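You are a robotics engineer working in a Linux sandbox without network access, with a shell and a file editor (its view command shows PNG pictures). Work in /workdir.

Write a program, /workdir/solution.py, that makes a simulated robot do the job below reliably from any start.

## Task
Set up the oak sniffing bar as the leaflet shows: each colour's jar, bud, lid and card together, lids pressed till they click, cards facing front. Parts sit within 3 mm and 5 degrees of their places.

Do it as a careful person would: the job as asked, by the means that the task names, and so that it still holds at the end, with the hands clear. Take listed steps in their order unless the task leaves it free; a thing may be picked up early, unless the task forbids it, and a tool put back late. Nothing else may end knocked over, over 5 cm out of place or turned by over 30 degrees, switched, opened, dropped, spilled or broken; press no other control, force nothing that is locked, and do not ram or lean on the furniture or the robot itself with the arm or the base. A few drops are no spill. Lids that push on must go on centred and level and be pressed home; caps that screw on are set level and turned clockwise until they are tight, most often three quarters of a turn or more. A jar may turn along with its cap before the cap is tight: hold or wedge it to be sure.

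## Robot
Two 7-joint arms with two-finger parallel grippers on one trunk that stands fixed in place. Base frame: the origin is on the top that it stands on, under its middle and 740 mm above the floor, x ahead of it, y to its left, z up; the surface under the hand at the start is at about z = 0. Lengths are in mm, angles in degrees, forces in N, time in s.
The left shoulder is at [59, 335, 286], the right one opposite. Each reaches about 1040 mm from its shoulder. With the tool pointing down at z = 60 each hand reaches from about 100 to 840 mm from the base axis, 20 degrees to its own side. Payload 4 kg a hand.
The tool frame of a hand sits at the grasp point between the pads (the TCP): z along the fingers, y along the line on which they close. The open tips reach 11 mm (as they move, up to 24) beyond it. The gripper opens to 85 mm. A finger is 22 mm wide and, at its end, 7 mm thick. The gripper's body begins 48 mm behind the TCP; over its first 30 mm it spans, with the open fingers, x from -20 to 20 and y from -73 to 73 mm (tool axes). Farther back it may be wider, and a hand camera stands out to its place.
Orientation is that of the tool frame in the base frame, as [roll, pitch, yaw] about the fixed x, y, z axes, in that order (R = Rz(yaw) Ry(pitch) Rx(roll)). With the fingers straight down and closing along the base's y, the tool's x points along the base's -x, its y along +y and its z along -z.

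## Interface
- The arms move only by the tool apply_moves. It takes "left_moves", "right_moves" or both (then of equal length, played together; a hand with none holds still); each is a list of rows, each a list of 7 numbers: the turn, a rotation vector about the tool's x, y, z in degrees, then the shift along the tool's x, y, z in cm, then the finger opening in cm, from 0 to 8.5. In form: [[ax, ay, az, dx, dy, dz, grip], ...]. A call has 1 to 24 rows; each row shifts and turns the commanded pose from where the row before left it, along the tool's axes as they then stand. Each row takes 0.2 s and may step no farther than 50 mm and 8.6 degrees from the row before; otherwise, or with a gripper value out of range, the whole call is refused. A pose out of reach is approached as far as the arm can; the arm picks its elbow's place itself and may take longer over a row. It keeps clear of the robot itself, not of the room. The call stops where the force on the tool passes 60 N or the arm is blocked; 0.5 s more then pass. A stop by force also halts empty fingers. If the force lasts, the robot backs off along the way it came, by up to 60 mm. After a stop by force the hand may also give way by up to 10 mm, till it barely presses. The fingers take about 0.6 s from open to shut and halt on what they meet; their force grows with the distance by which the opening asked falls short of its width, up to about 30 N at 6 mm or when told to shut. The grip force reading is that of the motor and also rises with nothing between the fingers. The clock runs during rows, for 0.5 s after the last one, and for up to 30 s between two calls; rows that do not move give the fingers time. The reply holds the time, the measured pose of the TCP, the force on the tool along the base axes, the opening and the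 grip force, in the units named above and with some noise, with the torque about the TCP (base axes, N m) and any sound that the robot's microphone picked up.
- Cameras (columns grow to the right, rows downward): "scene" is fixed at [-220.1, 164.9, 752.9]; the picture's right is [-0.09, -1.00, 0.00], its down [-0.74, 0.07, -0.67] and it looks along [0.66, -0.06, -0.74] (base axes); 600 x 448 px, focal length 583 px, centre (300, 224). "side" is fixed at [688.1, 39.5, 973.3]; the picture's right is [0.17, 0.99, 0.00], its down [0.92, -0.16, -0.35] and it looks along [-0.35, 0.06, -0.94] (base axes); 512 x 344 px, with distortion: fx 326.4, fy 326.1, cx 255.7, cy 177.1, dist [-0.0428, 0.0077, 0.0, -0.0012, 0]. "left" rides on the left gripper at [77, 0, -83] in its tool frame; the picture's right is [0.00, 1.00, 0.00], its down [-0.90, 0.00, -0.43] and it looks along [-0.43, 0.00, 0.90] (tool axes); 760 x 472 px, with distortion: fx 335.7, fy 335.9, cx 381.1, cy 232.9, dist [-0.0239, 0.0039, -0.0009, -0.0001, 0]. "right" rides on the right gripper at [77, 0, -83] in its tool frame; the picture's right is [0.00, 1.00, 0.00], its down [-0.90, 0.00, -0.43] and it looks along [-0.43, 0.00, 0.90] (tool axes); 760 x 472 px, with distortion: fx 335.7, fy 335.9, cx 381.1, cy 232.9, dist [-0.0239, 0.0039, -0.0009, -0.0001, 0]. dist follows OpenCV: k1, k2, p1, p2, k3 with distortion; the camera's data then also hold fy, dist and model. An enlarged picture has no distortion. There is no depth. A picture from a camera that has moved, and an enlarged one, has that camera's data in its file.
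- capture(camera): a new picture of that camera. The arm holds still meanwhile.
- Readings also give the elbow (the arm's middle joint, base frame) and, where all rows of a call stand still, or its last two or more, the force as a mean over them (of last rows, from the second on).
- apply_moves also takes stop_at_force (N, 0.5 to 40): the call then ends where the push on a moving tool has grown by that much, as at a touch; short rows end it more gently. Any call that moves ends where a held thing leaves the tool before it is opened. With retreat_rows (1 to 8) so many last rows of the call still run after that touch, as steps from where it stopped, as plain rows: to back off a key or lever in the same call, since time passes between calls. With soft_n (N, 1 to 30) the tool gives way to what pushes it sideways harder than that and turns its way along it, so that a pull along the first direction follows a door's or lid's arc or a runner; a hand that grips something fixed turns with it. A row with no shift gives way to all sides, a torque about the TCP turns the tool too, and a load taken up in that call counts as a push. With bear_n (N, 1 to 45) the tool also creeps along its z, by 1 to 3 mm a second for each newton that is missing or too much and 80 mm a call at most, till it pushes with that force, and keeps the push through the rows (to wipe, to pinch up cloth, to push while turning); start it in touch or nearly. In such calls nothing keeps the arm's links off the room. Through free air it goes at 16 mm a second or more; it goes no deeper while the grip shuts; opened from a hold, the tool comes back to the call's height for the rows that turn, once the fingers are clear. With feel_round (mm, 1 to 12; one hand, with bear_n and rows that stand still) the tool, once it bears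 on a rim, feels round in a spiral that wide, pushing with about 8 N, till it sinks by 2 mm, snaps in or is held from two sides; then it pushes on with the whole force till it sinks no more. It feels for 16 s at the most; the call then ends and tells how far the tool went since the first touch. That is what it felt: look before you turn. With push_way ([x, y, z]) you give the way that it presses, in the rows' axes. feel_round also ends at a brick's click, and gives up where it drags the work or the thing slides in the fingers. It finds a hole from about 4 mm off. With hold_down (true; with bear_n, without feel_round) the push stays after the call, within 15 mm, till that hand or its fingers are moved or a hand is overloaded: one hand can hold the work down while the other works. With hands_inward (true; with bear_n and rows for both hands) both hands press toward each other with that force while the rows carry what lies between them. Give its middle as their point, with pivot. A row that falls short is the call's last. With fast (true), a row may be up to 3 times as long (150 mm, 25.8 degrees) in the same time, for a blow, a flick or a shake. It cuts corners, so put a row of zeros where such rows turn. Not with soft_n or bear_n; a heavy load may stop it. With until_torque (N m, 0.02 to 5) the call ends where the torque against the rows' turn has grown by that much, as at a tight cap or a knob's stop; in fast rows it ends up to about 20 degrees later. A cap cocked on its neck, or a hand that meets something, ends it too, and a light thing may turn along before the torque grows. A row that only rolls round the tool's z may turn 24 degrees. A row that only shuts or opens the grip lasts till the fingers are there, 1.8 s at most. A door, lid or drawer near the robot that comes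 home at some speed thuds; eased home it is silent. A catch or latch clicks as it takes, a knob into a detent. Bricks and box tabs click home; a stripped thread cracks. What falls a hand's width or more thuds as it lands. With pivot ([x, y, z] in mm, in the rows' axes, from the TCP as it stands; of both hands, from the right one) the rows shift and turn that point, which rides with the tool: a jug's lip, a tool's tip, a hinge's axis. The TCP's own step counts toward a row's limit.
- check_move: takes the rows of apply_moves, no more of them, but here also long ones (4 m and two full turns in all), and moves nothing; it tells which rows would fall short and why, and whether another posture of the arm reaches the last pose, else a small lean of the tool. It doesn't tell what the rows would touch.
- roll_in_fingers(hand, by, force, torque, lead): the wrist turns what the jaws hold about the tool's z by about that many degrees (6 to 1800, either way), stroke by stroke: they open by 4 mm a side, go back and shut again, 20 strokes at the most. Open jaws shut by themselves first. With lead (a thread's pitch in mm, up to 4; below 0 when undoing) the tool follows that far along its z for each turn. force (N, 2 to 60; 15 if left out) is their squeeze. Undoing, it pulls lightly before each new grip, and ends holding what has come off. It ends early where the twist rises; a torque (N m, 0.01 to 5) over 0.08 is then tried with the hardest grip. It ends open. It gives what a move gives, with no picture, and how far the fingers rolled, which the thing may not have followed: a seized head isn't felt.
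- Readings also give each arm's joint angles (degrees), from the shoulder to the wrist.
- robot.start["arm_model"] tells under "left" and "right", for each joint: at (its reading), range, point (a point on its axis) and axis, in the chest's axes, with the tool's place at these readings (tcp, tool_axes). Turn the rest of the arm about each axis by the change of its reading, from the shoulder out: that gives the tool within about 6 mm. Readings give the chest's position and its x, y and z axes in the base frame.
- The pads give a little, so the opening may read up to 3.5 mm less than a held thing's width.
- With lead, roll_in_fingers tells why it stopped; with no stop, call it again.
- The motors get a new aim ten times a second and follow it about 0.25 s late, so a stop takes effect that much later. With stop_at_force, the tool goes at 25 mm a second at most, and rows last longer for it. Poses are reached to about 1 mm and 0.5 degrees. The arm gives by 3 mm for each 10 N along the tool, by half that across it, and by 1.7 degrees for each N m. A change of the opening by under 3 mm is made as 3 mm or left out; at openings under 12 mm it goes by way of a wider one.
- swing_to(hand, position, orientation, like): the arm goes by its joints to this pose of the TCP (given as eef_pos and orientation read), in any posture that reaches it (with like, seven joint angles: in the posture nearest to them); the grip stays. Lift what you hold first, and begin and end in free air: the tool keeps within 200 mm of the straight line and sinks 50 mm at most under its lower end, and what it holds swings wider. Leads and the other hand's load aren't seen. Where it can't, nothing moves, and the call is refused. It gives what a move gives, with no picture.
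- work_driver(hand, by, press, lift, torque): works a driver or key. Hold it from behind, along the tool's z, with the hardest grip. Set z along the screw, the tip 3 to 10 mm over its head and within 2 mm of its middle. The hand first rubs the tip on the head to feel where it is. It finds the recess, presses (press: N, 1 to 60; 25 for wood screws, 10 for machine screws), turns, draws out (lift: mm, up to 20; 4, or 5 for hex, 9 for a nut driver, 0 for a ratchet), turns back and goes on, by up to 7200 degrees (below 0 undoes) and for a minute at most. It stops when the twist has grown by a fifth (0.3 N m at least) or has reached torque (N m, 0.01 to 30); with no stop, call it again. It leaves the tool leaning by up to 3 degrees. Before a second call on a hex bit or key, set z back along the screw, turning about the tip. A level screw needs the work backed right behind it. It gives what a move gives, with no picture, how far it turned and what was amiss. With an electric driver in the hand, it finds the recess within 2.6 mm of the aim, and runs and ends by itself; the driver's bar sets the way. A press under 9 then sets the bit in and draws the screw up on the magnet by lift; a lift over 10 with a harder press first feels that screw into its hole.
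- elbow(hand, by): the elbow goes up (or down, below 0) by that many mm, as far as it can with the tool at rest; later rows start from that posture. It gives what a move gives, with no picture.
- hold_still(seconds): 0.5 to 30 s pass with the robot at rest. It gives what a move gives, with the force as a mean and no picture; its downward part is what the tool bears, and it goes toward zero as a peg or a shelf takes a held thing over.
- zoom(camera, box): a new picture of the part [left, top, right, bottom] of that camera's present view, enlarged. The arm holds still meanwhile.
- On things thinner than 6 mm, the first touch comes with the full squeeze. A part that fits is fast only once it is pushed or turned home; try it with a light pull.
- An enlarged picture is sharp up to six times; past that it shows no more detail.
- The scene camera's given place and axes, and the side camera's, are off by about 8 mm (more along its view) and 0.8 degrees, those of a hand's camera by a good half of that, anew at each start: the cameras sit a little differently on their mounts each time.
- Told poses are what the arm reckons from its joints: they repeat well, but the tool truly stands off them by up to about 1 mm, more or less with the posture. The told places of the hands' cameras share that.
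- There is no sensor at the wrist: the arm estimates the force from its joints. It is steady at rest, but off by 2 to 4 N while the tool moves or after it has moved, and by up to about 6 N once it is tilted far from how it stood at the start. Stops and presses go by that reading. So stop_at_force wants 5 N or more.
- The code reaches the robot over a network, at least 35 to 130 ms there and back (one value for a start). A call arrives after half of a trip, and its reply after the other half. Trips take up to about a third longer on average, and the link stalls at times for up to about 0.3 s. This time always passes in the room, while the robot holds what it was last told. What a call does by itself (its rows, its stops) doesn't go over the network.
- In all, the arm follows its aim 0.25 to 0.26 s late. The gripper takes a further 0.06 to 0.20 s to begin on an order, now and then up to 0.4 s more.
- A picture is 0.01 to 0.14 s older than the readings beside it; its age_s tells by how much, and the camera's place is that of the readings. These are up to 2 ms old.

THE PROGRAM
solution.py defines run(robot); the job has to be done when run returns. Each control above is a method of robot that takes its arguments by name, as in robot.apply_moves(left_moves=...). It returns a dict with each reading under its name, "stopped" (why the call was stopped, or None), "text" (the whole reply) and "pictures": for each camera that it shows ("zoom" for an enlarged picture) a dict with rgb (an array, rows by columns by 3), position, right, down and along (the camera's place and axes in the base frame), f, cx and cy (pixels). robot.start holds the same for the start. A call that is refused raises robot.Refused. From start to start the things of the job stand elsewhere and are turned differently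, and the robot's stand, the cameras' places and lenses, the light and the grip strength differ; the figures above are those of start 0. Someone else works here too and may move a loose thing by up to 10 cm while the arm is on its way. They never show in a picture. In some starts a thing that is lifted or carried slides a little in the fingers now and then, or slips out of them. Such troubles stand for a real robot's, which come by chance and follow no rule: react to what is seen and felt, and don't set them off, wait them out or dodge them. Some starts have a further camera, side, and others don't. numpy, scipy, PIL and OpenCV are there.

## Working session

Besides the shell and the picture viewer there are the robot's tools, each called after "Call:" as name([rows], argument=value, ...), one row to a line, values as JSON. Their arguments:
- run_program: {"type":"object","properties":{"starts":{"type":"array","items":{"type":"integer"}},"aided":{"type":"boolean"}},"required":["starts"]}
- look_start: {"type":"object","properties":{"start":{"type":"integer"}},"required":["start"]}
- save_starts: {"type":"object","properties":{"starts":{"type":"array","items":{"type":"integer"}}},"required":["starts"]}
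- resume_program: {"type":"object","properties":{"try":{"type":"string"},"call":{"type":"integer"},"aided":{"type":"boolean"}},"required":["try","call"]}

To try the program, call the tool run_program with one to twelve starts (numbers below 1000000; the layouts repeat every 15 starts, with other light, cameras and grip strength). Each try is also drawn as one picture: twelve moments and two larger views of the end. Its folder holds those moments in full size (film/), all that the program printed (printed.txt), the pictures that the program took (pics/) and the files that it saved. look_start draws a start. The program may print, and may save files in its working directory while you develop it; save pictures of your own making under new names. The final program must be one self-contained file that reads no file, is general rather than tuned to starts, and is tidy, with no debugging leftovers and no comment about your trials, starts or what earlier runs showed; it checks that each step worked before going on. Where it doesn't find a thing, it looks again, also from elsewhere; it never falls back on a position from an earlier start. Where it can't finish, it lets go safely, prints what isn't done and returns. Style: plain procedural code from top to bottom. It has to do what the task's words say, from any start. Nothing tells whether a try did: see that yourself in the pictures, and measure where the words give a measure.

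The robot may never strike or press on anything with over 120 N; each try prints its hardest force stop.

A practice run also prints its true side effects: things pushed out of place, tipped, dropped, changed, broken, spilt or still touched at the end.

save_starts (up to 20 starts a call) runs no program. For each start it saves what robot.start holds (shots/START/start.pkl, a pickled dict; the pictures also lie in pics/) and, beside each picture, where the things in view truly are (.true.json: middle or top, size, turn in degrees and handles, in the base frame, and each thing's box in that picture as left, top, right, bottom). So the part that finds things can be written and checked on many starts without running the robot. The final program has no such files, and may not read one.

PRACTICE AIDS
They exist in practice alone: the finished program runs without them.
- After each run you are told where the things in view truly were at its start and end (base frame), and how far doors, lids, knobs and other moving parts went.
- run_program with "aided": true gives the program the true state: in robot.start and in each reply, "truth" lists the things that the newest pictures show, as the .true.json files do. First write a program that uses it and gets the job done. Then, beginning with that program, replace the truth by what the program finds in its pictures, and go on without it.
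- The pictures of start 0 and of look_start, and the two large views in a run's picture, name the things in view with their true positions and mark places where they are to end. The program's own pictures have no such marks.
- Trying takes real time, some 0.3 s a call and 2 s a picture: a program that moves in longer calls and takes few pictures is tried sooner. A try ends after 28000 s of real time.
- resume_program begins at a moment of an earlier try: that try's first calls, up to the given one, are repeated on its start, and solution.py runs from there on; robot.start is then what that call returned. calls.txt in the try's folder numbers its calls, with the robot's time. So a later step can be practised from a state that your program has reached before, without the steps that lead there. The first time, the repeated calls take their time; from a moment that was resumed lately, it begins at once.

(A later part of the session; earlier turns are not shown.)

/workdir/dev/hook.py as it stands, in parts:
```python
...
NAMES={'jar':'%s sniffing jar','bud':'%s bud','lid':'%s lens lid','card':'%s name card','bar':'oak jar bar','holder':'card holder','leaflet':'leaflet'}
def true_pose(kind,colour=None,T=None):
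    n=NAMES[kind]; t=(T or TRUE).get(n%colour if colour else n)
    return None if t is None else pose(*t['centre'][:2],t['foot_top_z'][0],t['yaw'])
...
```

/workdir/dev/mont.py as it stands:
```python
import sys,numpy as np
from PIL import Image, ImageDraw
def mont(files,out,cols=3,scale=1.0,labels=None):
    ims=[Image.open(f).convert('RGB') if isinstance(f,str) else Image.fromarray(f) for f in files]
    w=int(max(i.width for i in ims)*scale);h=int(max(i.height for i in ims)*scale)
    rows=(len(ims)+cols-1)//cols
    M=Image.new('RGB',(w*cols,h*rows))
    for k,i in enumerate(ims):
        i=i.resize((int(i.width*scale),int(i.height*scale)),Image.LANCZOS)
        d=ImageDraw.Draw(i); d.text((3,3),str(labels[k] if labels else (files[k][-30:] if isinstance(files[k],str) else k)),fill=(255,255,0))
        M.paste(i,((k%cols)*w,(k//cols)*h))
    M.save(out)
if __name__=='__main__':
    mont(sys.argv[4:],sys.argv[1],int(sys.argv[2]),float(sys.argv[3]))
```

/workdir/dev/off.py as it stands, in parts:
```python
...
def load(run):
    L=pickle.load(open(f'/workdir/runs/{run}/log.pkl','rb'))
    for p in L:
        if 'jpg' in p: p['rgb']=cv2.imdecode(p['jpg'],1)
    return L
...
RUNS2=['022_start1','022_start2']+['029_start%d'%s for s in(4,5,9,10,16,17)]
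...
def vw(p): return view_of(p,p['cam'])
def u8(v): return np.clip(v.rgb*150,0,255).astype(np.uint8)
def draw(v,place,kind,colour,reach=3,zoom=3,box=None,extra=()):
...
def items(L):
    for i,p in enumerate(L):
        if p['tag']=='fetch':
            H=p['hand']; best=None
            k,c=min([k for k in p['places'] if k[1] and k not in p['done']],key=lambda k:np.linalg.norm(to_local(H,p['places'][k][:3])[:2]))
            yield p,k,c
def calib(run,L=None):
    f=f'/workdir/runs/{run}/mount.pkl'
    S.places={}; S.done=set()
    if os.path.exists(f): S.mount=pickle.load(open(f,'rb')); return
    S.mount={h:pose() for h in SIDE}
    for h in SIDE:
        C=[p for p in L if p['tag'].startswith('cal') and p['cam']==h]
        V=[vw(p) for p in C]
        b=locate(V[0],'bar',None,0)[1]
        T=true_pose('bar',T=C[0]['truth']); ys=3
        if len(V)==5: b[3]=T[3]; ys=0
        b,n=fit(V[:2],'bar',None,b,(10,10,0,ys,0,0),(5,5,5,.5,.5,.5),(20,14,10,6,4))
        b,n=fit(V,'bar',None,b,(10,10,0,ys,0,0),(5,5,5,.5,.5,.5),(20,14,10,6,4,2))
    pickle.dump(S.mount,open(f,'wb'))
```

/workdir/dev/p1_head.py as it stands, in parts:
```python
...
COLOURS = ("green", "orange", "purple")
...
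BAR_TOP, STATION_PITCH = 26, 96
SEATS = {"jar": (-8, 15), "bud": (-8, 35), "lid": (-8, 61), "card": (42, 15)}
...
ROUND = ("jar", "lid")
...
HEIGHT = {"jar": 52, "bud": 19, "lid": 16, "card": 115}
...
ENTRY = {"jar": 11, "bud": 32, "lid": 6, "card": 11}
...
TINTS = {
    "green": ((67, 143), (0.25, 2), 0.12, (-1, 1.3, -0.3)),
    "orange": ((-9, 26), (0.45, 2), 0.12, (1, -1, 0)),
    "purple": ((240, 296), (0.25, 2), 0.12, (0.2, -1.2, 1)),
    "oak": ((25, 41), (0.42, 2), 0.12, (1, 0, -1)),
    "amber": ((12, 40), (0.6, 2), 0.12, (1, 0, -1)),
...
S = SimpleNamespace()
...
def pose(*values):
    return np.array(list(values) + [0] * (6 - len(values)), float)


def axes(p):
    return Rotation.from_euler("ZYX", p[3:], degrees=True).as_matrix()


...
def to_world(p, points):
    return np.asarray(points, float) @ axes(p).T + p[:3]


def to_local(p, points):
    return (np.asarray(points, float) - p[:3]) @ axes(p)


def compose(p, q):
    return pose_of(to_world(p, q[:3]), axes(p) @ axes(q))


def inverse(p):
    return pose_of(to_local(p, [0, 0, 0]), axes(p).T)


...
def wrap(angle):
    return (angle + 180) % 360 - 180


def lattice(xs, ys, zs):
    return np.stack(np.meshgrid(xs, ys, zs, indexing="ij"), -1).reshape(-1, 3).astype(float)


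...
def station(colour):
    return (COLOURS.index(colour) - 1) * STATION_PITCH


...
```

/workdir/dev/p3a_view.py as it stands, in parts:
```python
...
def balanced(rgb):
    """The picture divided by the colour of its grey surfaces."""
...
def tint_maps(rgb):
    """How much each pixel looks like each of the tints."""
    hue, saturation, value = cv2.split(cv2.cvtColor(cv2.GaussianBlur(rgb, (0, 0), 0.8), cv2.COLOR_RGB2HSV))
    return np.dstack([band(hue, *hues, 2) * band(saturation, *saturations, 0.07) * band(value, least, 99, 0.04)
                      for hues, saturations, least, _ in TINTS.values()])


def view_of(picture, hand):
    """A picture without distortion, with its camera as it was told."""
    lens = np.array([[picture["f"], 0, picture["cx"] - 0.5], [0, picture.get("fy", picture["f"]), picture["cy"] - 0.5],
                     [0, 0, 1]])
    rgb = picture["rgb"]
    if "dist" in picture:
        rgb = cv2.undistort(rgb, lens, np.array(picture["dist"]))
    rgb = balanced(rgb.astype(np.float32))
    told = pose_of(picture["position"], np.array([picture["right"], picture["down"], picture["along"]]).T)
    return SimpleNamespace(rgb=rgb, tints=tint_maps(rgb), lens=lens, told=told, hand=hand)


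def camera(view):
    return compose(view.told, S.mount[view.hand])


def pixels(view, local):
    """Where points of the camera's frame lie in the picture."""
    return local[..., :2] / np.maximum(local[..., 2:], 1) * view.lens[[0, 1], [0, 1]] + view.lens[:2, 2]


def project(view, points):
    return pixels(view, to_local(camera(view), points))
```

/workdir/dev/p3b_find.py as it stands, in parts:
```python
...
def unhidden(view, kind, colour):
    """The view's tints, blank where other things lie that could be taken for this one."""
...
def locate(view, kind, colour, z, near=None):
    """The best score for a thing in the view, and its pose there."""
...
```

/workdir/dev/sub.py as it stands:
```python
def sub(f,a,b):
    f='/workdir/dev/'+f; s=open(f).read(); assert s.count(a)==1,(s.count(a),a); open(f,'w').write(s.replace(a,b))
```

View /workdir/dev/m1.png

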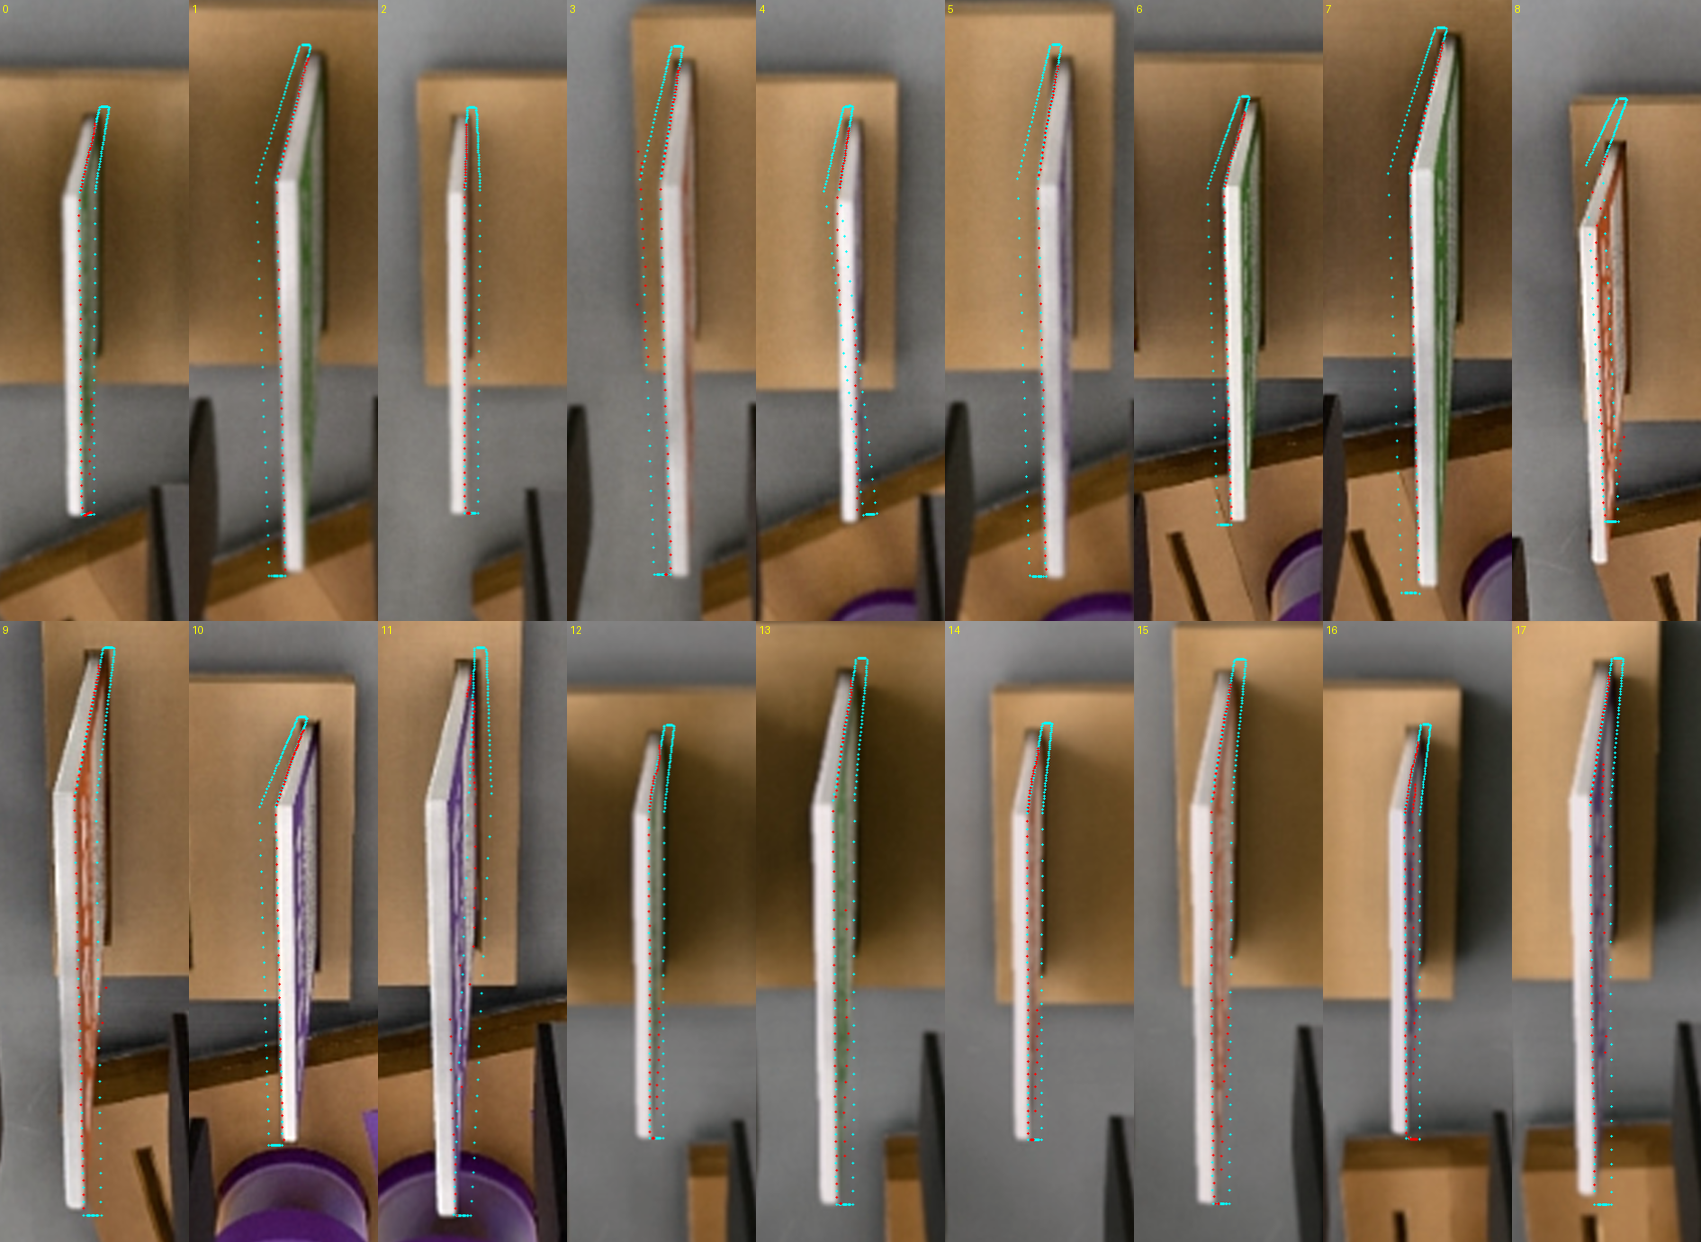

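```bash
cd /workdir/dev && cat > p3c_fit.py <<'E'
# ---------------------------------------------------------------- measuring by edges

def path(corners, step=4):
    """Points along straight lines through the corners."""
    corners = np.array(corners, float)
    pieces = [np.linspace(a, b, int(np.linalg.norm(b - a) / step) + 2)[:-1] for a, b in zip(corners, corners[1:])]
    return np.vstack(pieces + [corners[-1:]])


def sides(x, y, z, half_x, half_y):
    """The four sides of a level rectangle, anticlockwise from its front."""
    corners = np.array([(-1, -1, 0), (1, -1, 0), (1, 1, 0), (-1, 1, 0)]) * (half_x, half_y, 0) + (x, y, z)
    return [path([a, b]) for a, b in zip(corners, np.roll(corners, -1, 0))]


def arc(radius, z, middle, half):
    a = np.radians(middle + np.linspace(-half, half, int(abs(half) / 3) + 2))
    return np.c_[radius * np.cos(a), radius * np.sin(a), np.full(len(a), z)]


def edges(kind, colour, eye):
    """Lines where a tint ends, for an eye in the thing's frame; seen from above, the tint is on their left."""
    if kind == "bar":
        far = eye[1] > -62, eye[0] < 150, eye[1] < 62, eye[0] > -150
        outline = [(side, "oak") for side, sharp in zip(sides(0, 0, BAR_TOP, 150, 62), far) if sharp]
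        return outline + [(side, c) for c in COLOURS for side in sides(station(c), -49, 26.8, 34, 9)]
    if kind == "card":
        x = 35 if eye[0] > 0 else -35
        front, back = (path([(x, y, 2), (x, y, 115), (-x, y, 115)], 3)[::1 if x * y > 0 else -1] for y in (-1.4, 1.4))
        foot, top = (path([(end, -0.8, z), (end, 0.8, z)], 0.2)[::end // 35] for end, z in ((x, 0), (-x, 115)))
        return [(line, "grey") for line in (front, foot, top, back)[:4 if eye[1] < 3 else 3]]
    if kind == "bud":
        radii, middle = np.array([16.5, 10, 9.5]), (0, 0, 9.5)
        x, y, z = (eye - middle) / radii
        facing = pose(0, 0, 0, *np.degrees([np.arctan2(y, x), np.arctan2(np.hypot(x, y), z)]))
        return [(to_world(facing, arc(1, 0.1, 0, 180)) * radii + middle, "amber" if colour == "orange" else colour)]
    near = np.degrees(np.arctan2(eye[1], eye[0]))
    wall = np.degrees(np.arccos(28 / max(np.hypot(*eye[:2]), 30))) - 3
    if kind == "jar":
        return [(arc(24.8, 1.4, near, wall), colour), (arc(23.7, 20, near + 180, 75), colour)]
    return [(arc(27.8, 0, near, wall), colour), (arc(27.9, 14.2, near + 180, 175 - wall), colour),
            (arc(17.7, 14.7, near, -60), colour)]


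def sample(picture, uv):
    return cv2.remap(picture, uv.astype(np.float32), None, cv2.INTER_LINEAR)


def edge_points(view, place, kind, colour):
    """For each edge: its points in the thing's frame, the outward normals in the picture, and its tint."""
    for line, tint in edges(kind, colour, to_local(place, camera(view)[:3])):
        along = np.diff(project(view, to_world(place, line)), axis=0)
        normals = along[:, ::-1] * (-1, 1) / (np.linalg.norm(along, axis=1, keepdims=True) + 1e-9)
        yield (line[1:] + line[:-1]) / 2, normals, tint


def drops(view, uv, normals, tint):
    """How steeply the tint falls off along the normals, and whether it is there on the inner side."""
    fall = (sample(view.soft, uv - normals) - sample(view.soft, uv + normals)) @ TINTS[tint][3]
    within = np.all((uv > 8) & (uv < np.array(view.soft.shape[1::-1]) - 8), axis=-1)
    return np.maximum(fall, 0), within & (sample(view.tints[..., list(TINTS).index(tint)], uv - 2 * normals) > 0.3)


def align(view, kind, colour, place, shifts):
    """The place, shifted by that one of the shifts which lays its edges best on those of the view."""
    total, eye = 0, camera(view)
    for points, normals, tint in edge_points(view, place, kind, colour):
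        uv = pixels(view, to_local(eye, to_world(place, points + shifts[:, None])))
        fall, valid = drops(view, uv, normals, tint)
        total = total + (np.sqrt(np.minimum(fall, 0.5)) * valid).sum(1)
    return compose(place, pose(*shifts[total.argmax()]))


def trace(view, place, kind, colour, reach):
    """Looks across a thing's edges; tells points of them, where they are seen, the normals there, and weights."""
    found, offsets = [], np.arange(-reach - 2, reach + 2.1, 0.5)
    for points, normals, tint in edge_points(view, place, kind, colour):
        uv = project(view, to_world(place, points))
        fall, valid = drops(view, uv[:, None] + offsets[:, None] * normals[:, None], normals[:, None], tint)
        best = (fall * valid * (3 - np.abs(offsets) / reach))[:, 4:-4].argmax(1)[:, None] + np.arange(9)
        fall, valid = np.take_along_axis(fall, best, 1), np.take_along_axis(valid, best, 1)
        peak = np.maximum(fall - fall.max(1, keepdims=True) / 2, 1e-9)
        seen = uv + normals * np.average(offsets[best], axis=1, weights=peak)[:, None]
        found.append(np.c_[points, seen, normals, np.clip(fall[:, 4] / 0.04 - 1, 0, 1) * valid[:, 4]])
    found = np.vstack(found)
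    return np.split(found[found[:, 7] > 0], (3, 5, 7), axis=1)


def fit(views, kind, colour, place, spread, reaches=(5, 3, 2), mount_spread=(0,) * 6):
    """The pose near a place whose edges agree best with the views, and how many points of them agree.

    The spreads tell how far the pose, in its own frame, and the camera's mount may be off.
    """
    spreads = np.r_[spread, mount_spread].astype(float)
    scale, mount = np.diag(spreads)[spreads > 0], S.mount[views[0].hand]

    def moved(values):
        change = values @ scale
        S.mount[views[0].hand] = mount + change[6:]
        return compose(place, change[:6])

    def misses(values):
        now = moved(values)
        return np.concatenate([((project(view, to_world(now, points)) - seen) * normals * weights).sum(1) / reach
                               for view, (points, seen, normals, weights) in zip(views, traces)])

    def costs(values):
        miss = misses(values)
        return np.r_[np.sign(miss) * np.sqrt(np.log1p((5 * miss) ** 2)), values]

    values = np.zeros(len(scale))
    for reach in reaches:
        traces = [trace(view, moved(values), kind, colour, reach) for view in views]
        values = least_squares(costs, values, ftol=1e-4, max_nfev=20).x
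    S.dbg = traces, misses(values) * reach
    return moved(values), np.sum(np.abs(misses(values)) < 0.4)
E
python - <<'E'
from sub import sub
sub('p3a_view.py','''    hue, saturation, value = cv2.split(cv2.cvtColor(cv2.GaussianBlur(rgb, (0, 0), 0.8), cv2.COLOR_RGB2HSV))''','''    hue, saturation, value = cv2.split(cv2.cvtColor(rgb, cv2.COLOR_RGB2HSV))''')
sub('p3a_view.py','''    rgb = balanced(rgb.astype(np.float32))
''','''    soft = cv2.GaussianBlur(balanced(rgb.astype(np.float32)), (0, 0), 0.8)
''')
sub('p3a_view.py','rgb=rgb, tints=tint_maps(rgb)','soft=soft, tints=tint_maps(soft)')
sub('off.py','v.rgb*150','v.soft*150')
sub('off.py','(5,5,5,.5,.5,.5),(20,14,10,6,4))','(20,14,10,6,4),(5,5,5,.5,.5,.5))')
sub('off.py','(5,5,5,.5,.5,.5),(20,14,10,6,4,2))','(20,14,10,6,4,2),(5,5,5,.5,.5,.5))')
E
cd /workdir; cat > dev/t1.py <<'E'
exec(open('dev/off.py').read())
import time
R={}; ims=[]; bad=[]
for run in RUNS2:
    L=load(run); calib(run,L)
    for p,k,c in items(L):
        v=vw(p); t=true_pose(k,c,p['truth']); S.places=dict(p['places']); S.done=p['done']
        g=np.arange(-18,18.1,0.75)
        if k=='card':
            q=compose(t,pose(*np.random.randn(2)*3,0,np.random.randn()*2)); sc=1
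            q=align(v,k,c,q,lattice(g,g,[0]))
            f,n=fit([v],k,c,q,(3,3,0,3,0,2),reaches=(10,6,4,3,2)); m=S.dbg[1]
            if run in RUNS2[1:4]: ims.append(draw(v,f,k,c,3,3,(70,230)))
            f0=f.copy(); f[:3]=to_world(f,(0,0,57.5))-(0,0,57.5)
        else:
            sc,q=locate(v,k,c,t[2],t)
            if sc<0.5: print("LOW",run,p["n"],k,c,round(sc,2),p["hand"],t); continue
            if k in ROUND: q[3]=t[3]=p['hand'][3]; q=align(v,k,c,q,lattice(g,g,[0]))
            f,n=fit([v],k,c,q,(5,5,0,10*(k=='bud'),0,0),reaches={'bud':(9,9)}.get(k,(5,3,2)))
            m=S.dbg[1]; f0=f
        def err(q):
            d=axes(p['hand']).T@(q-t)[:3]; return [d[0],d[1],wrap(2*(q[3]-t[3]))/2]
        if np.abs(err(f)[:2]).max()>2.5: print('BIG',run,p['n'],k,c,np.round(err(f),1),n); bad.append(draw(v,f0,k,c,3,2,(200,200)))
        R.setdefault((k,p['hand'][2]-t[2]>{'jar':110,'lid':90,'bud':90,'card':180}[k]),[]).append([sc,*err(q),*err(f),f[5],n,len(m),np.median(abs(m))])
for key in sorted(R):
    a=np.array(R[key]); print(key,len(a),'\n  mean',a.mean(0),'\n  std ',a.std(0),'minsc %.2f'%a[:,0].min(),'minn',a[:,-3].min())
mont(ims,'dev/m1.png',9,0.9)
if bad: mont(bad[:10],'dev/m2.png',5,0.9)
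E
python dev/t1.py
```

```text
BIG 022_start1 109 jar purple [35.6 -1.5  0. ] 13
BIG 022_start1 368 card green [ 3.5  0.2 -0.3] 129
BIG 022_start1 372 card green [ 3.6  0.3 -0.3] 117
BIG 022_start1 391 card orange [12.3  1.2 -0.7] 96
BIG 022_start1 395 card orange [ 3.8  0.1 -0.4] 122
BIG 022_start1 434 card purple [ 2.9  0.9 -0.8] 129
BIG 022_start1 438 card purple [ 4.1  0.6 -0.4] 126
LOW 022_start2 162 bud orange 0 [ 478.  -314.2  124.8 -168.9    0.1   -0.1] [ 477. -315.    4.   11.    0.    0.]
LOW 022_start2 167 bud orange 0.07 [ 477.2 -314.9   63.3 -168.9    0.2   -0.1] [ 474. -313.   -4.   10.    0.    0.]
BIG 022_start2 375 card green [ 5.5 -0.9  0.2] 109
BIG 022_start2 377 card green [ 4.9 -0.4  0.3] 112
BIG 022_start2 393 card orange [ 4.4 -0.7  0.2] 122
BIG 022_start2 395 card orange [ 5.4 -0.1  0.5] 117
BIG 022_start2 415 card purple [ 5.7 -0.4  0.1] 111
BIG 022_start2 417 card purple [ 6.  -0.8  0.4] 108
BIG 029_start4 312 card green [ 4.2 -0.9 -0.2] 121
BIG 029_start4 314 card green [ 5.2 -1.2 -0.1] 112
BIG 029_start4 349 card purple [ 4.7 -0.9  0.1] 120
BIG 029_start4 351 card purple [ 5.5 -0.9 -0. ] 101
BIG 029_start5 111 jar purple [34.4 -1.1  0. ] 14
BIG 029_start5 531 card green [ 4.8 -1.2 -0.1] 105
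BIG 029_start5 534 card green [ 4.  -0.9 -0. ] 113
BIG 029_start5 568 card orange [10.1 -1.5 -0.2] 99
BIG 029_start5 574 card orange [ 4.5 -0.6  0. ] 111
BIG 029_start5 592 card purple [ 5.3 -0.9 -0.2] 102
BIG 029_start5 594 card purple [ 5.5 -0.9 -0.2] 100
BIG 029_start9 340 card green [4.9 0.2 0.6] 95
BIG 029_start9 345 card green [14.  -1.1  0.3] 85
BIG 029_start9 361 card orange [ 4.7 -0.4 -0.6] 97
BIG 029_start9 363 card orange [ 4.7 -0.3 -0.3] 91
BIG 029_start9 383 card purple [ 5.5  0.1 -1.1] 83
BIG 029_start9 385 card purple [ 5.6  0.4 -0.6] 106
BIG 029_start10 334 card green [-2.8 -2.2  0.1] 113
BIG 029_start10 337 card green [13.  -3.2  0.2] 81
BIG 029_start10 357 card orange [10.8 -2.6  0.4] 95
BIG 029_start10 377 card purple [ 2.8 -1.4 -0. ] 118
BIG 029_start16 123 bud green [ 2.6 -0.5  0.3] 54
BIG 029_start16 364 card green [ 6.8 -0.6 -0.4] 97
BIG 029_start16 366 card green [ 6.9 -0.6 -0.4] 106
BIG 029_start16 386 card orange [ 4.8  0.4 -0.5] 114
BIG 029_start16 389 card orange [ 4.9  0.4 -0.6] 110
BIG 029_start16 415 card purple [ 5.2 -0.7 -0.4] 112
BIG 029_start16 418 card purple [ 5.6 -0.5 -0.4] 96
BIG 029_start17 294 card green [ 4.5 -0.5 -0.1] 129
BIG 029_start17 311 card orange [ 4.4 -0.7  0.2] 132
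BIG 029_start17 313 card orange [ 4.4 -0.9  0.3] 119
BIG 029_start17 333 card purple [ 3.7 -1.3  0.2] 131
BIG 029_start17 335 card purple [ 4.7 -1.2  0.2] 124
('bud', np.False_) 28 
  mean [ 0.96  0.33  0.2   0.42  0.71  0.19 -0.58  0.   56.36 61.    1.24] 
  std  [0.04 1.74 1.1  6.65 1.01 0.99 3.43 0.   2.5  0.   0.18] minsc 0.87 minn 48.0
('bud', np.True_) 28 
  mean [ 0.99 -0.3   0.36 -2.54  0.45  0.2  -0.46  0.   60.   61.    0.93] 
  std  [0.03 1.12 1.12 5.15 0.9  0.96 2.75 0.   1.56 0.   0.12] minsc 0.89 minn 54.0
('card', np.False_) 24 
  mean [  1.     8.27  -0.5    0.37   5.65  -0.73  -0.06  -0.63 108.96 128.67   0.29] 
  std  [ 0.    4.21  1.54  1.86  2.9   0.86  0.33  0.58 12.4   4.15  0.08] minsc 1.00 minn 81.0
('card', np.True_) 24 
  mean [  1.     8.72  -0.95  -0.2    4.38  -0.63  -0.2   -0.6  111.67 127.29   0.26] 
  std  [ 0.    4.63  1.73  2.05  2.94  0.8   0.38  0.58 12.71  5.18  0.08] minsc 1.00 minn 83.0
('jar', np.False_) 25 
  mean [ 0.81  2.88 -0.37  0.    2.81 -0.39  0.    0.   41.4  45.4   0.23] 
  std  [0.09 9.27 0.86 0.   9.51 0.72 0.   0.   8.68 6.68 0.13] minsc 0.57 minn 13.0
('jar', np.True_) 25 
  mean [ 0.93  0.07 -0.19  0.    0.08 -0.23  0.    0.   41.   46.72  0.27] 
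  std  [0.08 0.66 0.84 0.   0.61 0.72 0.   0.   3.77 1.66 0.11] minsc 0.71 minn 29.0
('lid', np.False_) 26 
  mean [ 1.   -0.36  0.14  0.   -0.37  0.15  0.    0.   80.27 80.31  0.16] 
  std  [0.   0.77 0.95 0.   0.74 0.93 0.   0.   0.52 0.46 0.05] minsc 1.00 minn 79.0
('lid', np.True_) 26 
  mean [ 1.   -0.31  0.23  0.   -0.29  0.24  0.    0.   79.54 80.38  0.14] 
  std  [0.   0.72 0.94 0.   0.69 0.88 0.   0.   1.37 0.49 0.04] minsc 1.00 minn 76.0
```

```bash
cd /workdir/dev && python - <<'E'
from sub import sub
sub('p3c_fit.py','''        yield (line[1:] + line[:-1]) / 2, normals, tint
''','''        points = (line[1:] + line[:-1]) / 2
        shown = (to_world(place, points)[:, 2] > BAR_TOP + 3) | (kind != "card")
        if shown.any():
            yield points[shown], normals[shown], tint
''')
E
cd /workdir; python dev/t1.py | grep -v "^('[jlb]" ; python - <<'E'
exec(open('dev/off.py').read())
ims=[]
for run,n,k,c in(('022_start1',109,'jar','purple'),('029_start5',111,'jar','purple'),('022_start2',162,'bud','orange')):
    L=load(run); calib(run,L); p=[p for p in L if p['n']==n][0]; v=vw(p); S.places=p['places']; S.done=p['done']
    ims.append(u8(v)); print(p['places'].keys())
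    ims.append((unhidden(v,k,c)[...,[4,0,2]]*255).astype(np.uint8))
mont(ims[::2]+ims[1::2],'dev/m2.png',3,0.7)
E
```

```text
BIG 022_start1 109 jar purple [35.6 -1.5  0. ] 13
LOW 022_start2 162 bud orange 0 [ 478.  -314.2  124.8 -168.9    0.1   -0.1] [ 477. -315.    4.   11.    0.    0.]
LOW 022_start2 167 bud orange 0.07 [ 477.2 -314.9   63.3 -168.9    0.2   -0.1] [ 474. -313.   -4.   10.    0.    0.]
BIG 029_start5 111 jar purple [34.4 -1.1  0. ] 14
BIG 029_start10 334 card green [-2.8 -2.2  0.1] 112
BIG 029_start10 337 card green [ 4.8 -2.8  0.3] 87
BIG 029_start10 355 card orange [-2.9 -1.6 -0.1] 116
BIG 029_start10 357 card orange [10.9 -2.8  0.4] 86
BIG 029_start10 377 card purple [ 7.6 -2.3 -0.1] 84
BIG 029_start16 123 bud green [ 2.6 -0.5  0.3] 54
BIG 029_start17 311 card orange [12.3 -0.1  0.2] 95
  mean [ 0.96  0.33  0.2   0.42  0.71  0.19 -0.58  0.   56.36 61.    1.24] 
  std  [0.04 1.74 1.1  6.65 1.01 0.99 3.43 0.   2.5  0.   0.18] minsc 0.87 minn 48.0
  mean [ 0.99 -0.3   0.36 -2.54  0.45  0.2  -0.46  0.   60.   61.    0.93] 
  std  [0.03 1.12 1.12 5.15 0.9  0.96 2.75 0.   1.56 0.   0.12] minsc 0.89 minn 54.0
('card', np.False_) 24 
  mean [  1.     7.35  -0.78   0.03   0.6   -0.5   -0.21  -0.93 110.33 114.54   0.16] 
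  std  [0.   6.27 1.7  2.32 2.94 0.94 0.3  0.61 9.88 3.2  0.04] minsc 1.00 minn 84.0
('card', np.True_) 24 
  mean [  1.     4.83  -0.86  -0.4    0.14  -0.39  -0.27  -1.03 111.   114.08   0.19] 
  std  [0.   5.36 1.41 1.9  2.75 0.69 0.29 0.58 8.27 3.04 0.08] minsc 1.00 minn 81.0
  mean [ 0.81  2.88 -0.37  0.    2.81 -0.39  0.    0.   41.4  45.4   0.23] 
  std  [0.09 9.27 0.86 0.   9.51 0.72 0.   0.   8.68 6.68 0.13] minsc 0.57 minn 13.0
  mean [ 0.93  0.07 -0.19  0.    0.08 -0.23  0.    0.   41.   46.72  0.27] 
  std  [0.08 0.66 0.84 0.   0.61 0.72 0.   0.   3.77 1.66 0.11] minsc 0.71 minn 29.0
  mean [ 1.   -0.36  0.14  0.   -0.37  0.15  0.    0.   80.27 80.31  0.16] 
  std  [0.   0.77 0.95 0.   0.74 0.93 0.   0.   0.52 0.46 0.05] minsc 1.00 minn 79.0
  mean [ 1.   -0.31  0.23  0.   -0.29  0.24  0.    0.   79.54 80.38  0.14] 
  std  [0.   0.72 0.94 0.   0.69 0.88 0.   0.   1.37 0.49 0.04] minsc 1.00 minn 76.0
dict_keys([('bar', None), ('holder', None), ('leaflet', None), ('jar', 'purple'), ('bud', 'green'), ('bud', 'orange'), ('bud', 'purple'), ('lid', 'green'), ('lid', 'orange'), ('lid', 'purple'), ('card', 'green'), ('card', 'orange'), ('card', 'purple')])
dict_keys([('bar', None), ('holder', None), ('leaflet', None), ('jar', 'purple'), ('bud', 'green'), ('bud', 'orange'), ('bud', 'purple'), ('lid', 'green'), ('lid', 'orange'), ('lid', 'purple'), ('card', 'green'), ('card', 'orange'), ('card', 'purple')])
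dict_keys([('bar', None), ('holder', None), ('leaflet', None), ('bud', 'orange'), ('bud', 'purple'), ('lid', 'green'), ('lid', 'orange'), ('lid', 'purple'), ('card', 'green'), ('card', 'orange'), ('card', 'purple')])
```

View /workdir/dev/m2.png

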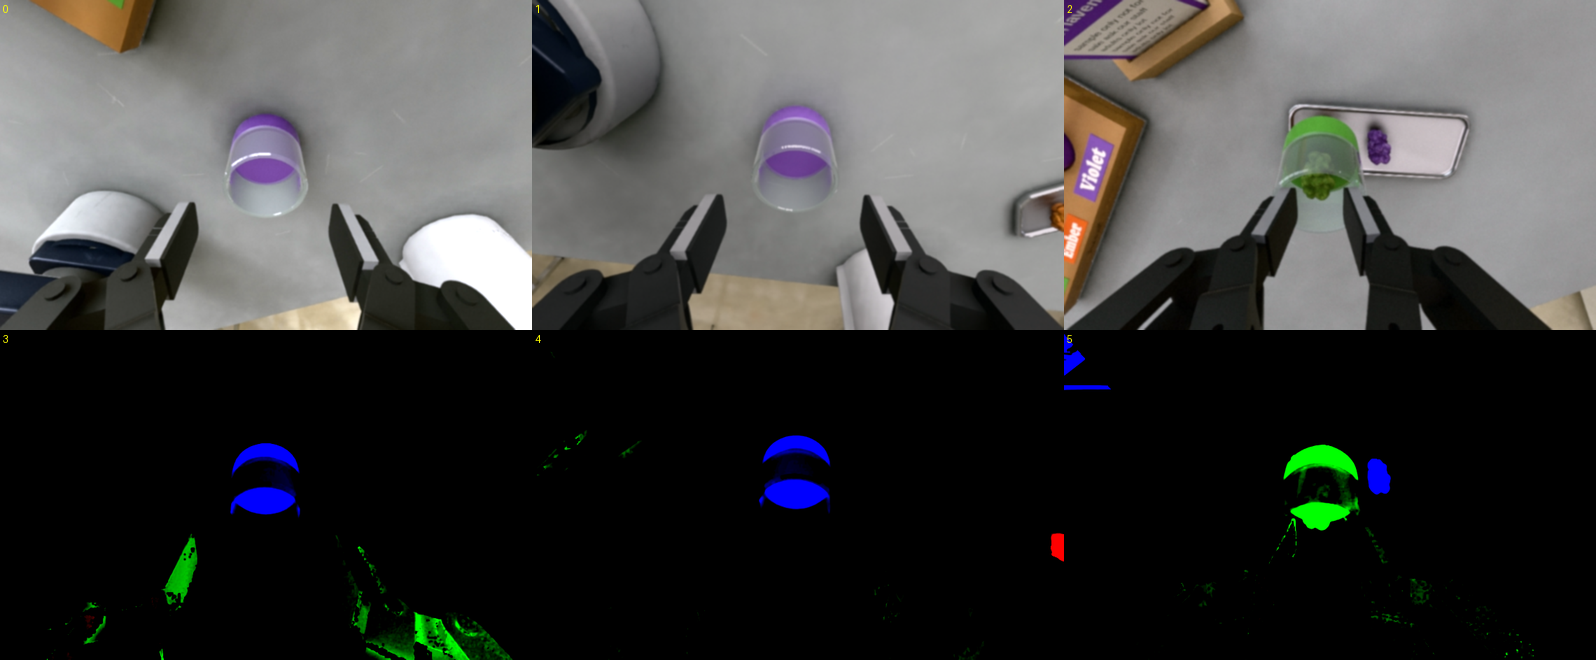

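```bash
cd /workdir; cat > dev/t3.py <<'E'
exec(open('dev/off.py').read())
R={}; ims={k:[] for k in SEATS}; bad=[]
for run in RUNS2:
    L=load(run); calib(run,L)
    for p in L:
        if p['tag']!='aim': continue
        k,g=p['load']; H=p['hand']; T=p['truth']
        c=min(COLOURS,key=lambda c:np.linalg.norm(to_local(H,true_pose(k,c,T)[:3]+(0,0,HEIGHT[k]/2))))
        v=vw(p); tb=true_pose('bar',T=T); t=true_pose(k,c,T); tt=T[NAMES[k]%c]
        b,nb=fit([v],'bar',None,tb,(2,2,0.5,0.7,0.2,0.2),(8,5,3,2)); mb=S.dbg[1]
        q=compose(H,g)
        if k in ROUND:
            q=compose(q,pose(0,0,0,H[3]-q[3])); q=align(v,k,c,q,lattice(np.arange(-6,6.1,.5),[0],np.arange(-10,5,.5)))
            f,n=fit([v],k,c,q,(3,1,3,0,1,0))
        elif k=='bud':
            f,n=fit([v],k,c,q,(3,0.3,0,0,0,0),(14,9))
        else:
            f,n=fit([v],k,c,q,(2,.5,4,.5,0,.5),(16,8,4,3,2))
        m=S.dbg[1]
        mid=to_world(f,(0,0,HEIGHT[k]/2)); d=axes(H).T@(mid-tt['centre']); db=axes(H).T@(to_world(b,(station(c),0,0))-to_world(tb,(station(c),0,0)))
        e=compose(inverse(compose(H,g)),f); e[:3]=axes(H).T@(f-compose(H,g))[:3]
        row=[*d,*db,*(d-db)[:2],*e,nb,nb/len(mb),n,n/max(len(m),1)]
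        R.setdefault((k,H[2]-t[2]+0>0 and t[2]-SEATS[k][1]-ENTRY[k]>25),[]).append(row)
        if np.abs(d-db).max()>2.5 or n<25: print('BIG',run,p['n'],k,c,d.round(1),db.round(1),n,nb,'tilt',tt['tilt']); bad.append(draw(v,f,k,c,3,2,(160,300)))
        if run in RUNS2[2:4] and t[2]-SEATS[k][1]-ENTRY[k]<25: ims[k].append(draw(v,f,k,c,3,2,(200,330 if k=='card' else 200)))
for key in sorted(R):
    a=np.array(R[key]); print(key,len(a),'\n  med ',np.median(a,0),'\n  std ',a.std(0),'min',a[:,-4:].min(0))
mont([i for k in('jar','bud','lid') for i in ims[k][:6]],'dev/m1.png',6,0.75)
if bad: mont(bad[:16],'dev/m2.png',8,0.7)
E
python dev/t3.py
```

```text
BIG 022_start1 135 bud orange [ 213.3 -309.3   72.4] [ 0.1  0.4 -0.3] 1 163 tilt 0
BIG 022_start1 142 bud orange [  96.9 -191.1   26. ] [0. 0. 0.] 0 0 tilt 0
BIG 022_start1 153 bud orange [-98.9   9.   16.6] [0. 0. 0.] 0 0 tilt 0
BIG 022_start1 164 bud orange [-98.9   9.   16.6] [0. 0. 0.] 0 0 tilt 0
BIG 022_start1 234 bud orange [6.7 0.5 0.8] [-1.2 -1.4  0.4] 30 176 tilt 0
BIG 022_start1 251 bud purple [ 0.4  1.3 -0.6] [-0.4 -1.4 -0.1] 34 149 tilt 1
BIG 022_start1 257 bud purple [-0.7  0.6 -0.9] [-0.3 -1.4 -0. ] 19 126 tilt 1
BIG 022_start1 407 card orange [ 2.1 -6.7 -2.5] [ 0.3  0.7 -0. ] 31 200 tilt 8
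BIG 022_start1 410 card orange [-2.4 -1.2  2.3] [0.  0.9 0. ] 20 210 tilt 10
BIG 022_start1 416 card orange [ 0.  -0.6  3.4] [-0.   0.8 -0.2] 14 210 tilt 12
BIG 022_start1 424 card orange [-7.1  3.6  3.4] [0.1 0.7 0. ] 34 204 tilt 1
BIG 022_start1 426 card orange [ 4.8  1.1 -4.1] [0.1 0.8 0. ] 72 198 tilt 0
BIG 022_start1 472 card purple [-2.1  1.2  9.2] [-0.   1.7 -0.2] 87 136 tilt 1
BIG 022_start2 246 bud purple [ 3.8  0.5 -0.3] [ 1.2 -0.3  0.2] 34 123 tilt 0
BIG 029_start4 133 jar purple [ 0.6 -0.8 -3.4] [-0.5 -0.7  0.2] 34 117 tilt 0
BIG 029_start4 139 jar purple [ 1.3 -0.8 -3.6] [-0.4 -0.7  0.1] 38 119 tilt 0
BIG 029_start9 120 jar purple [ 0.8 -0.  -3.1] [ 0.2 -0.4 -0.2] 38 98 tilt 0
BIG 029_start9 149 bud green [-2.7  0.5 -0.5] [ 0.1  1.4 -0.1] 30 180 tilt 26
BIG 029_start9 351 card green [-2.6  0.6  0.6] [0.7 1.4 0.2] 59 167 tilt 0
BIG 029_start9 353 card green [-3.5  1.   1.1] [0.5 1.3 0. ] 60 153 tilt 0
BIG 029_start9 369 card orange [-4.1  0.2  1.8] [0.6 0.9 0.1] 77 213 tilt 0
BIG 029_start9 375 card orange [-3.  1.  0.] [ 0.5  0.9 -0.1] 51 201 tilt 0
BIG 029_start10 363 card orange [-2.5 -1.5  2.9] [-2.  -1.1 -0.3] 110 212 tilt 0
BIG 029_start10 365 card orange [ 1.6 -0.7  3.2] [-2.  -1.1 -0.2] 78 182 tilt 1
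BIG 029_start16 129 bud orange [ 214.  -309.8   67.8] [0.  1.3 0. ] 0 167 tilt 0
BIG 029_start16 136 bud orange [ 102.5 -199.5   27.2] [0. 0. 0.] 0 0 tilt 0
BIG 029_start16 147 bud orange [-89.8   8.5  16.5] [0. 0. 0.] 0 0 tilt 0
BIG 029_start16 158 bud orange [-89.8   8.5  16.5] [0. 0. 0.] 0 0 tilt 0
BIG 029_start16 401 card orange [-2.8 -0.   1.1] [-0.2  0.   0.3] 93 168 tilt 1
BIG 029_start17 166 bud orange [ 2.8 -0.2 -0.3] [-0.4 -0.5 -0.1] 33 179 tilt 0
BIG 029_start17 196 bud purple [2.7 0.5 0.2] [-0.4  0.  -0.1] 41 130 tilt 0
('bud', np.False_) 33 
  med  [  0.42   0.02   0.02   0.    -0.29  -0.01   1.22   0.34   0.03   0.    -0.     0.     0.    -0.   147.      nan  31.     0.66] 
  std  [66.24 85.18 17.71  1.14  0.79  0.2  66.2  85.46  1.88  0.31  0.29  0.    0.    0.   62.46   nan 16.65  0.3 ] min [ 0. nan  0.  0.]
('bud', np.True_) 19 
  med  [  1.     0.04  -0.35  -0.21  -0.83  -0.04   1.32   0.59   0.77  -0.07  -0.     0.     0.    -0.   168.     0.99  41.     0.67] 
  std  [ 1.18  0.69  0.54  1.16  0.72  0.19  0.78  0.76  1.06  0.35  0.16  0.    0.    0.   22.39  0.02  6.1   0.09] min [130.     0.93  28.     0.57]
('card', np.False_) 37 
  med  [  0.21  -0.11  -0.36   0.09   0.63   0.01   0.02  -0.42   0.35  -0.17  -0.32  -0.31   0.    -0.05 147.     0.9   86.     0.87] 
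  std  [ 2.16  1.5   2.19  0.87  0.89  0.23  2.06  1.43  2.24  0.72  2.18  0.34  0.    0.46 26.05  0.04 25.31  0.14] min [126.     0.83  14.     0.42]
('card', np.True_) 24 
  med  [  0.24  -0.38  -0.79   0.4   -0.12   0.09   0.3   -0.29   0.3   -0.28  -0.93  -0.37   0.    -0.01 178.5    0.94 107.5    0.89] 
  std  [ 1.49  0.87  1.04  0.99  0.84  0.21  1.38  0.57  1.45  0.71  1.    0.35  0.    0.15 24.42  0.03 17.05  0.09] min [150.     0.85  59.     0.66]
('jar', np.False_) 30 
  med  [ -0.01  -0.29  -0.45   0.19  -0.52  -0.03  -0.27   0.04  -0.34  -0.02  -0.18 -15.     0.37   0.   130.     0.97  39.5    0.92] 
  std  [ 0.8   0.59  1.15  0.66  0.61  0.18  0.64  0.51  1.01  0.61  1.18 62.38  0.49  0.   45.33  0.03  3.72  0.06] min [76.    0.84 28.    0.78]
('jar', np.True_) 24 
  med  [ -0.27  -0.31   0.17   0.32  -0.49  -0.09  -0.68   0.03  -0.59  -0.24   0.25  -7.6    0.7    0.   167.     0.98  45.     1.  ] 
  std  [ 0.69  0.55  0.4   0.68  0.67  0.17  0.68  0.57  0.74  0.59  0.85 63.69  0.41  0.   38.04  0.02  3.19  0.03] min [104.     0.93  36.     0.9 ]
('lid', np.False_) 29 
  med  [ -0.17  -0.36  -0.26   0.14  -0.57  -0.06   0.14   0.23   0.15  -0.09  -0.24   0.    -0.76   0.   140.     0.97  67.     0.86] 
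  std  [ 1.    0.9   0.45  1.06  0.82  0.14  0.54  0.56  0.94  0.73  0.49 62.63  0.6   0.   26.87  0.02  2.35  0.03] min [114.     0.92  65.     0.81]
('lid', np.True_) 24 
  med  [  0.15  -0.29  -0.28   0.25  -0.5    0.03   0.04   0.2    0.27  -0.08  -0.27   0.    -0.82   0.   180.5    0.98  68.     0.87] 
  std  [ 0.84  0.78  0.4   0.89  0.83  0.18  0.59  0.58  0.92  0.61  0.42 60.24  0.16  0.   22.08  0.02  3.38  0.02] min [141.     0.9   56.     0.84]/workdir/dev/t3.py:22: RuntimeWarning: invalid value encountered in scalar divide
  row=[*d,*db,*(d-db)[:2],*e,nb,nb/len(mb),n,n/max(len(m),1)]
```

View /workdir/dev/m1.png

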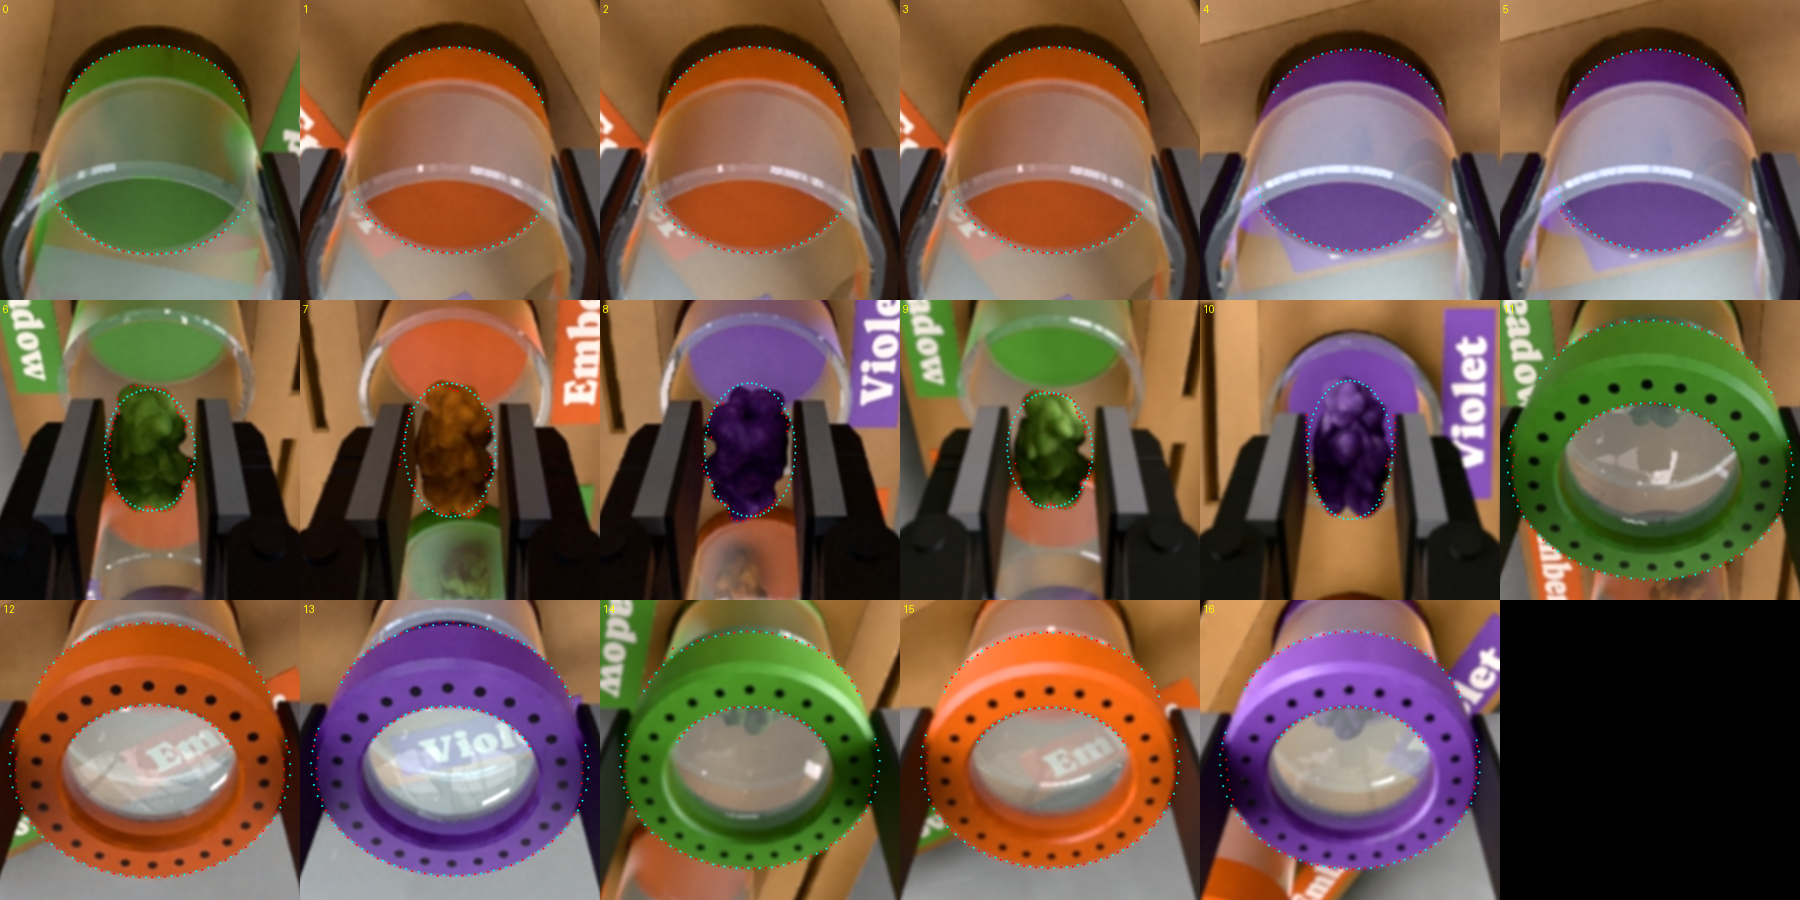

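```bash
cd /workdir; python - <<'E'
exec(open('dev/off.py').read())
ims=[];lab=[]
for run,ns in (('022_start1',(407,424,426,472)),('029_start9',(351,353,369)),('029_start10',(363,365)),('029_start16',(401,))):
    L=load(run); calib(run,L)
    for p in L:
        if p['n'] in ns:
            k,g=p['load']; H=p['hand']; v=vw(p)
            f,n=fit([v],k,'green',compose(H,g),(2,.5,4,.5,0,.5),(16,8,4,3,2))
            im=draw(v,f,k,'green',3,3); im0=cv2.resize(np.clip(v.soft**.6*170,0,255).astype(np.uint8),None,fx=3,fy=3,interpolation=cv2.INTER_CUBIC)
            u=int(project(v,H[:3])[0]*3)
            ims+= [np.hstack([im0[330:,u-45:u+45],im[330:,u-45:u+45]])]; lab.append(p['n'])
mont(ims,'dev/m2.png',10,1,lab)
E
```

```text
(no output)
```

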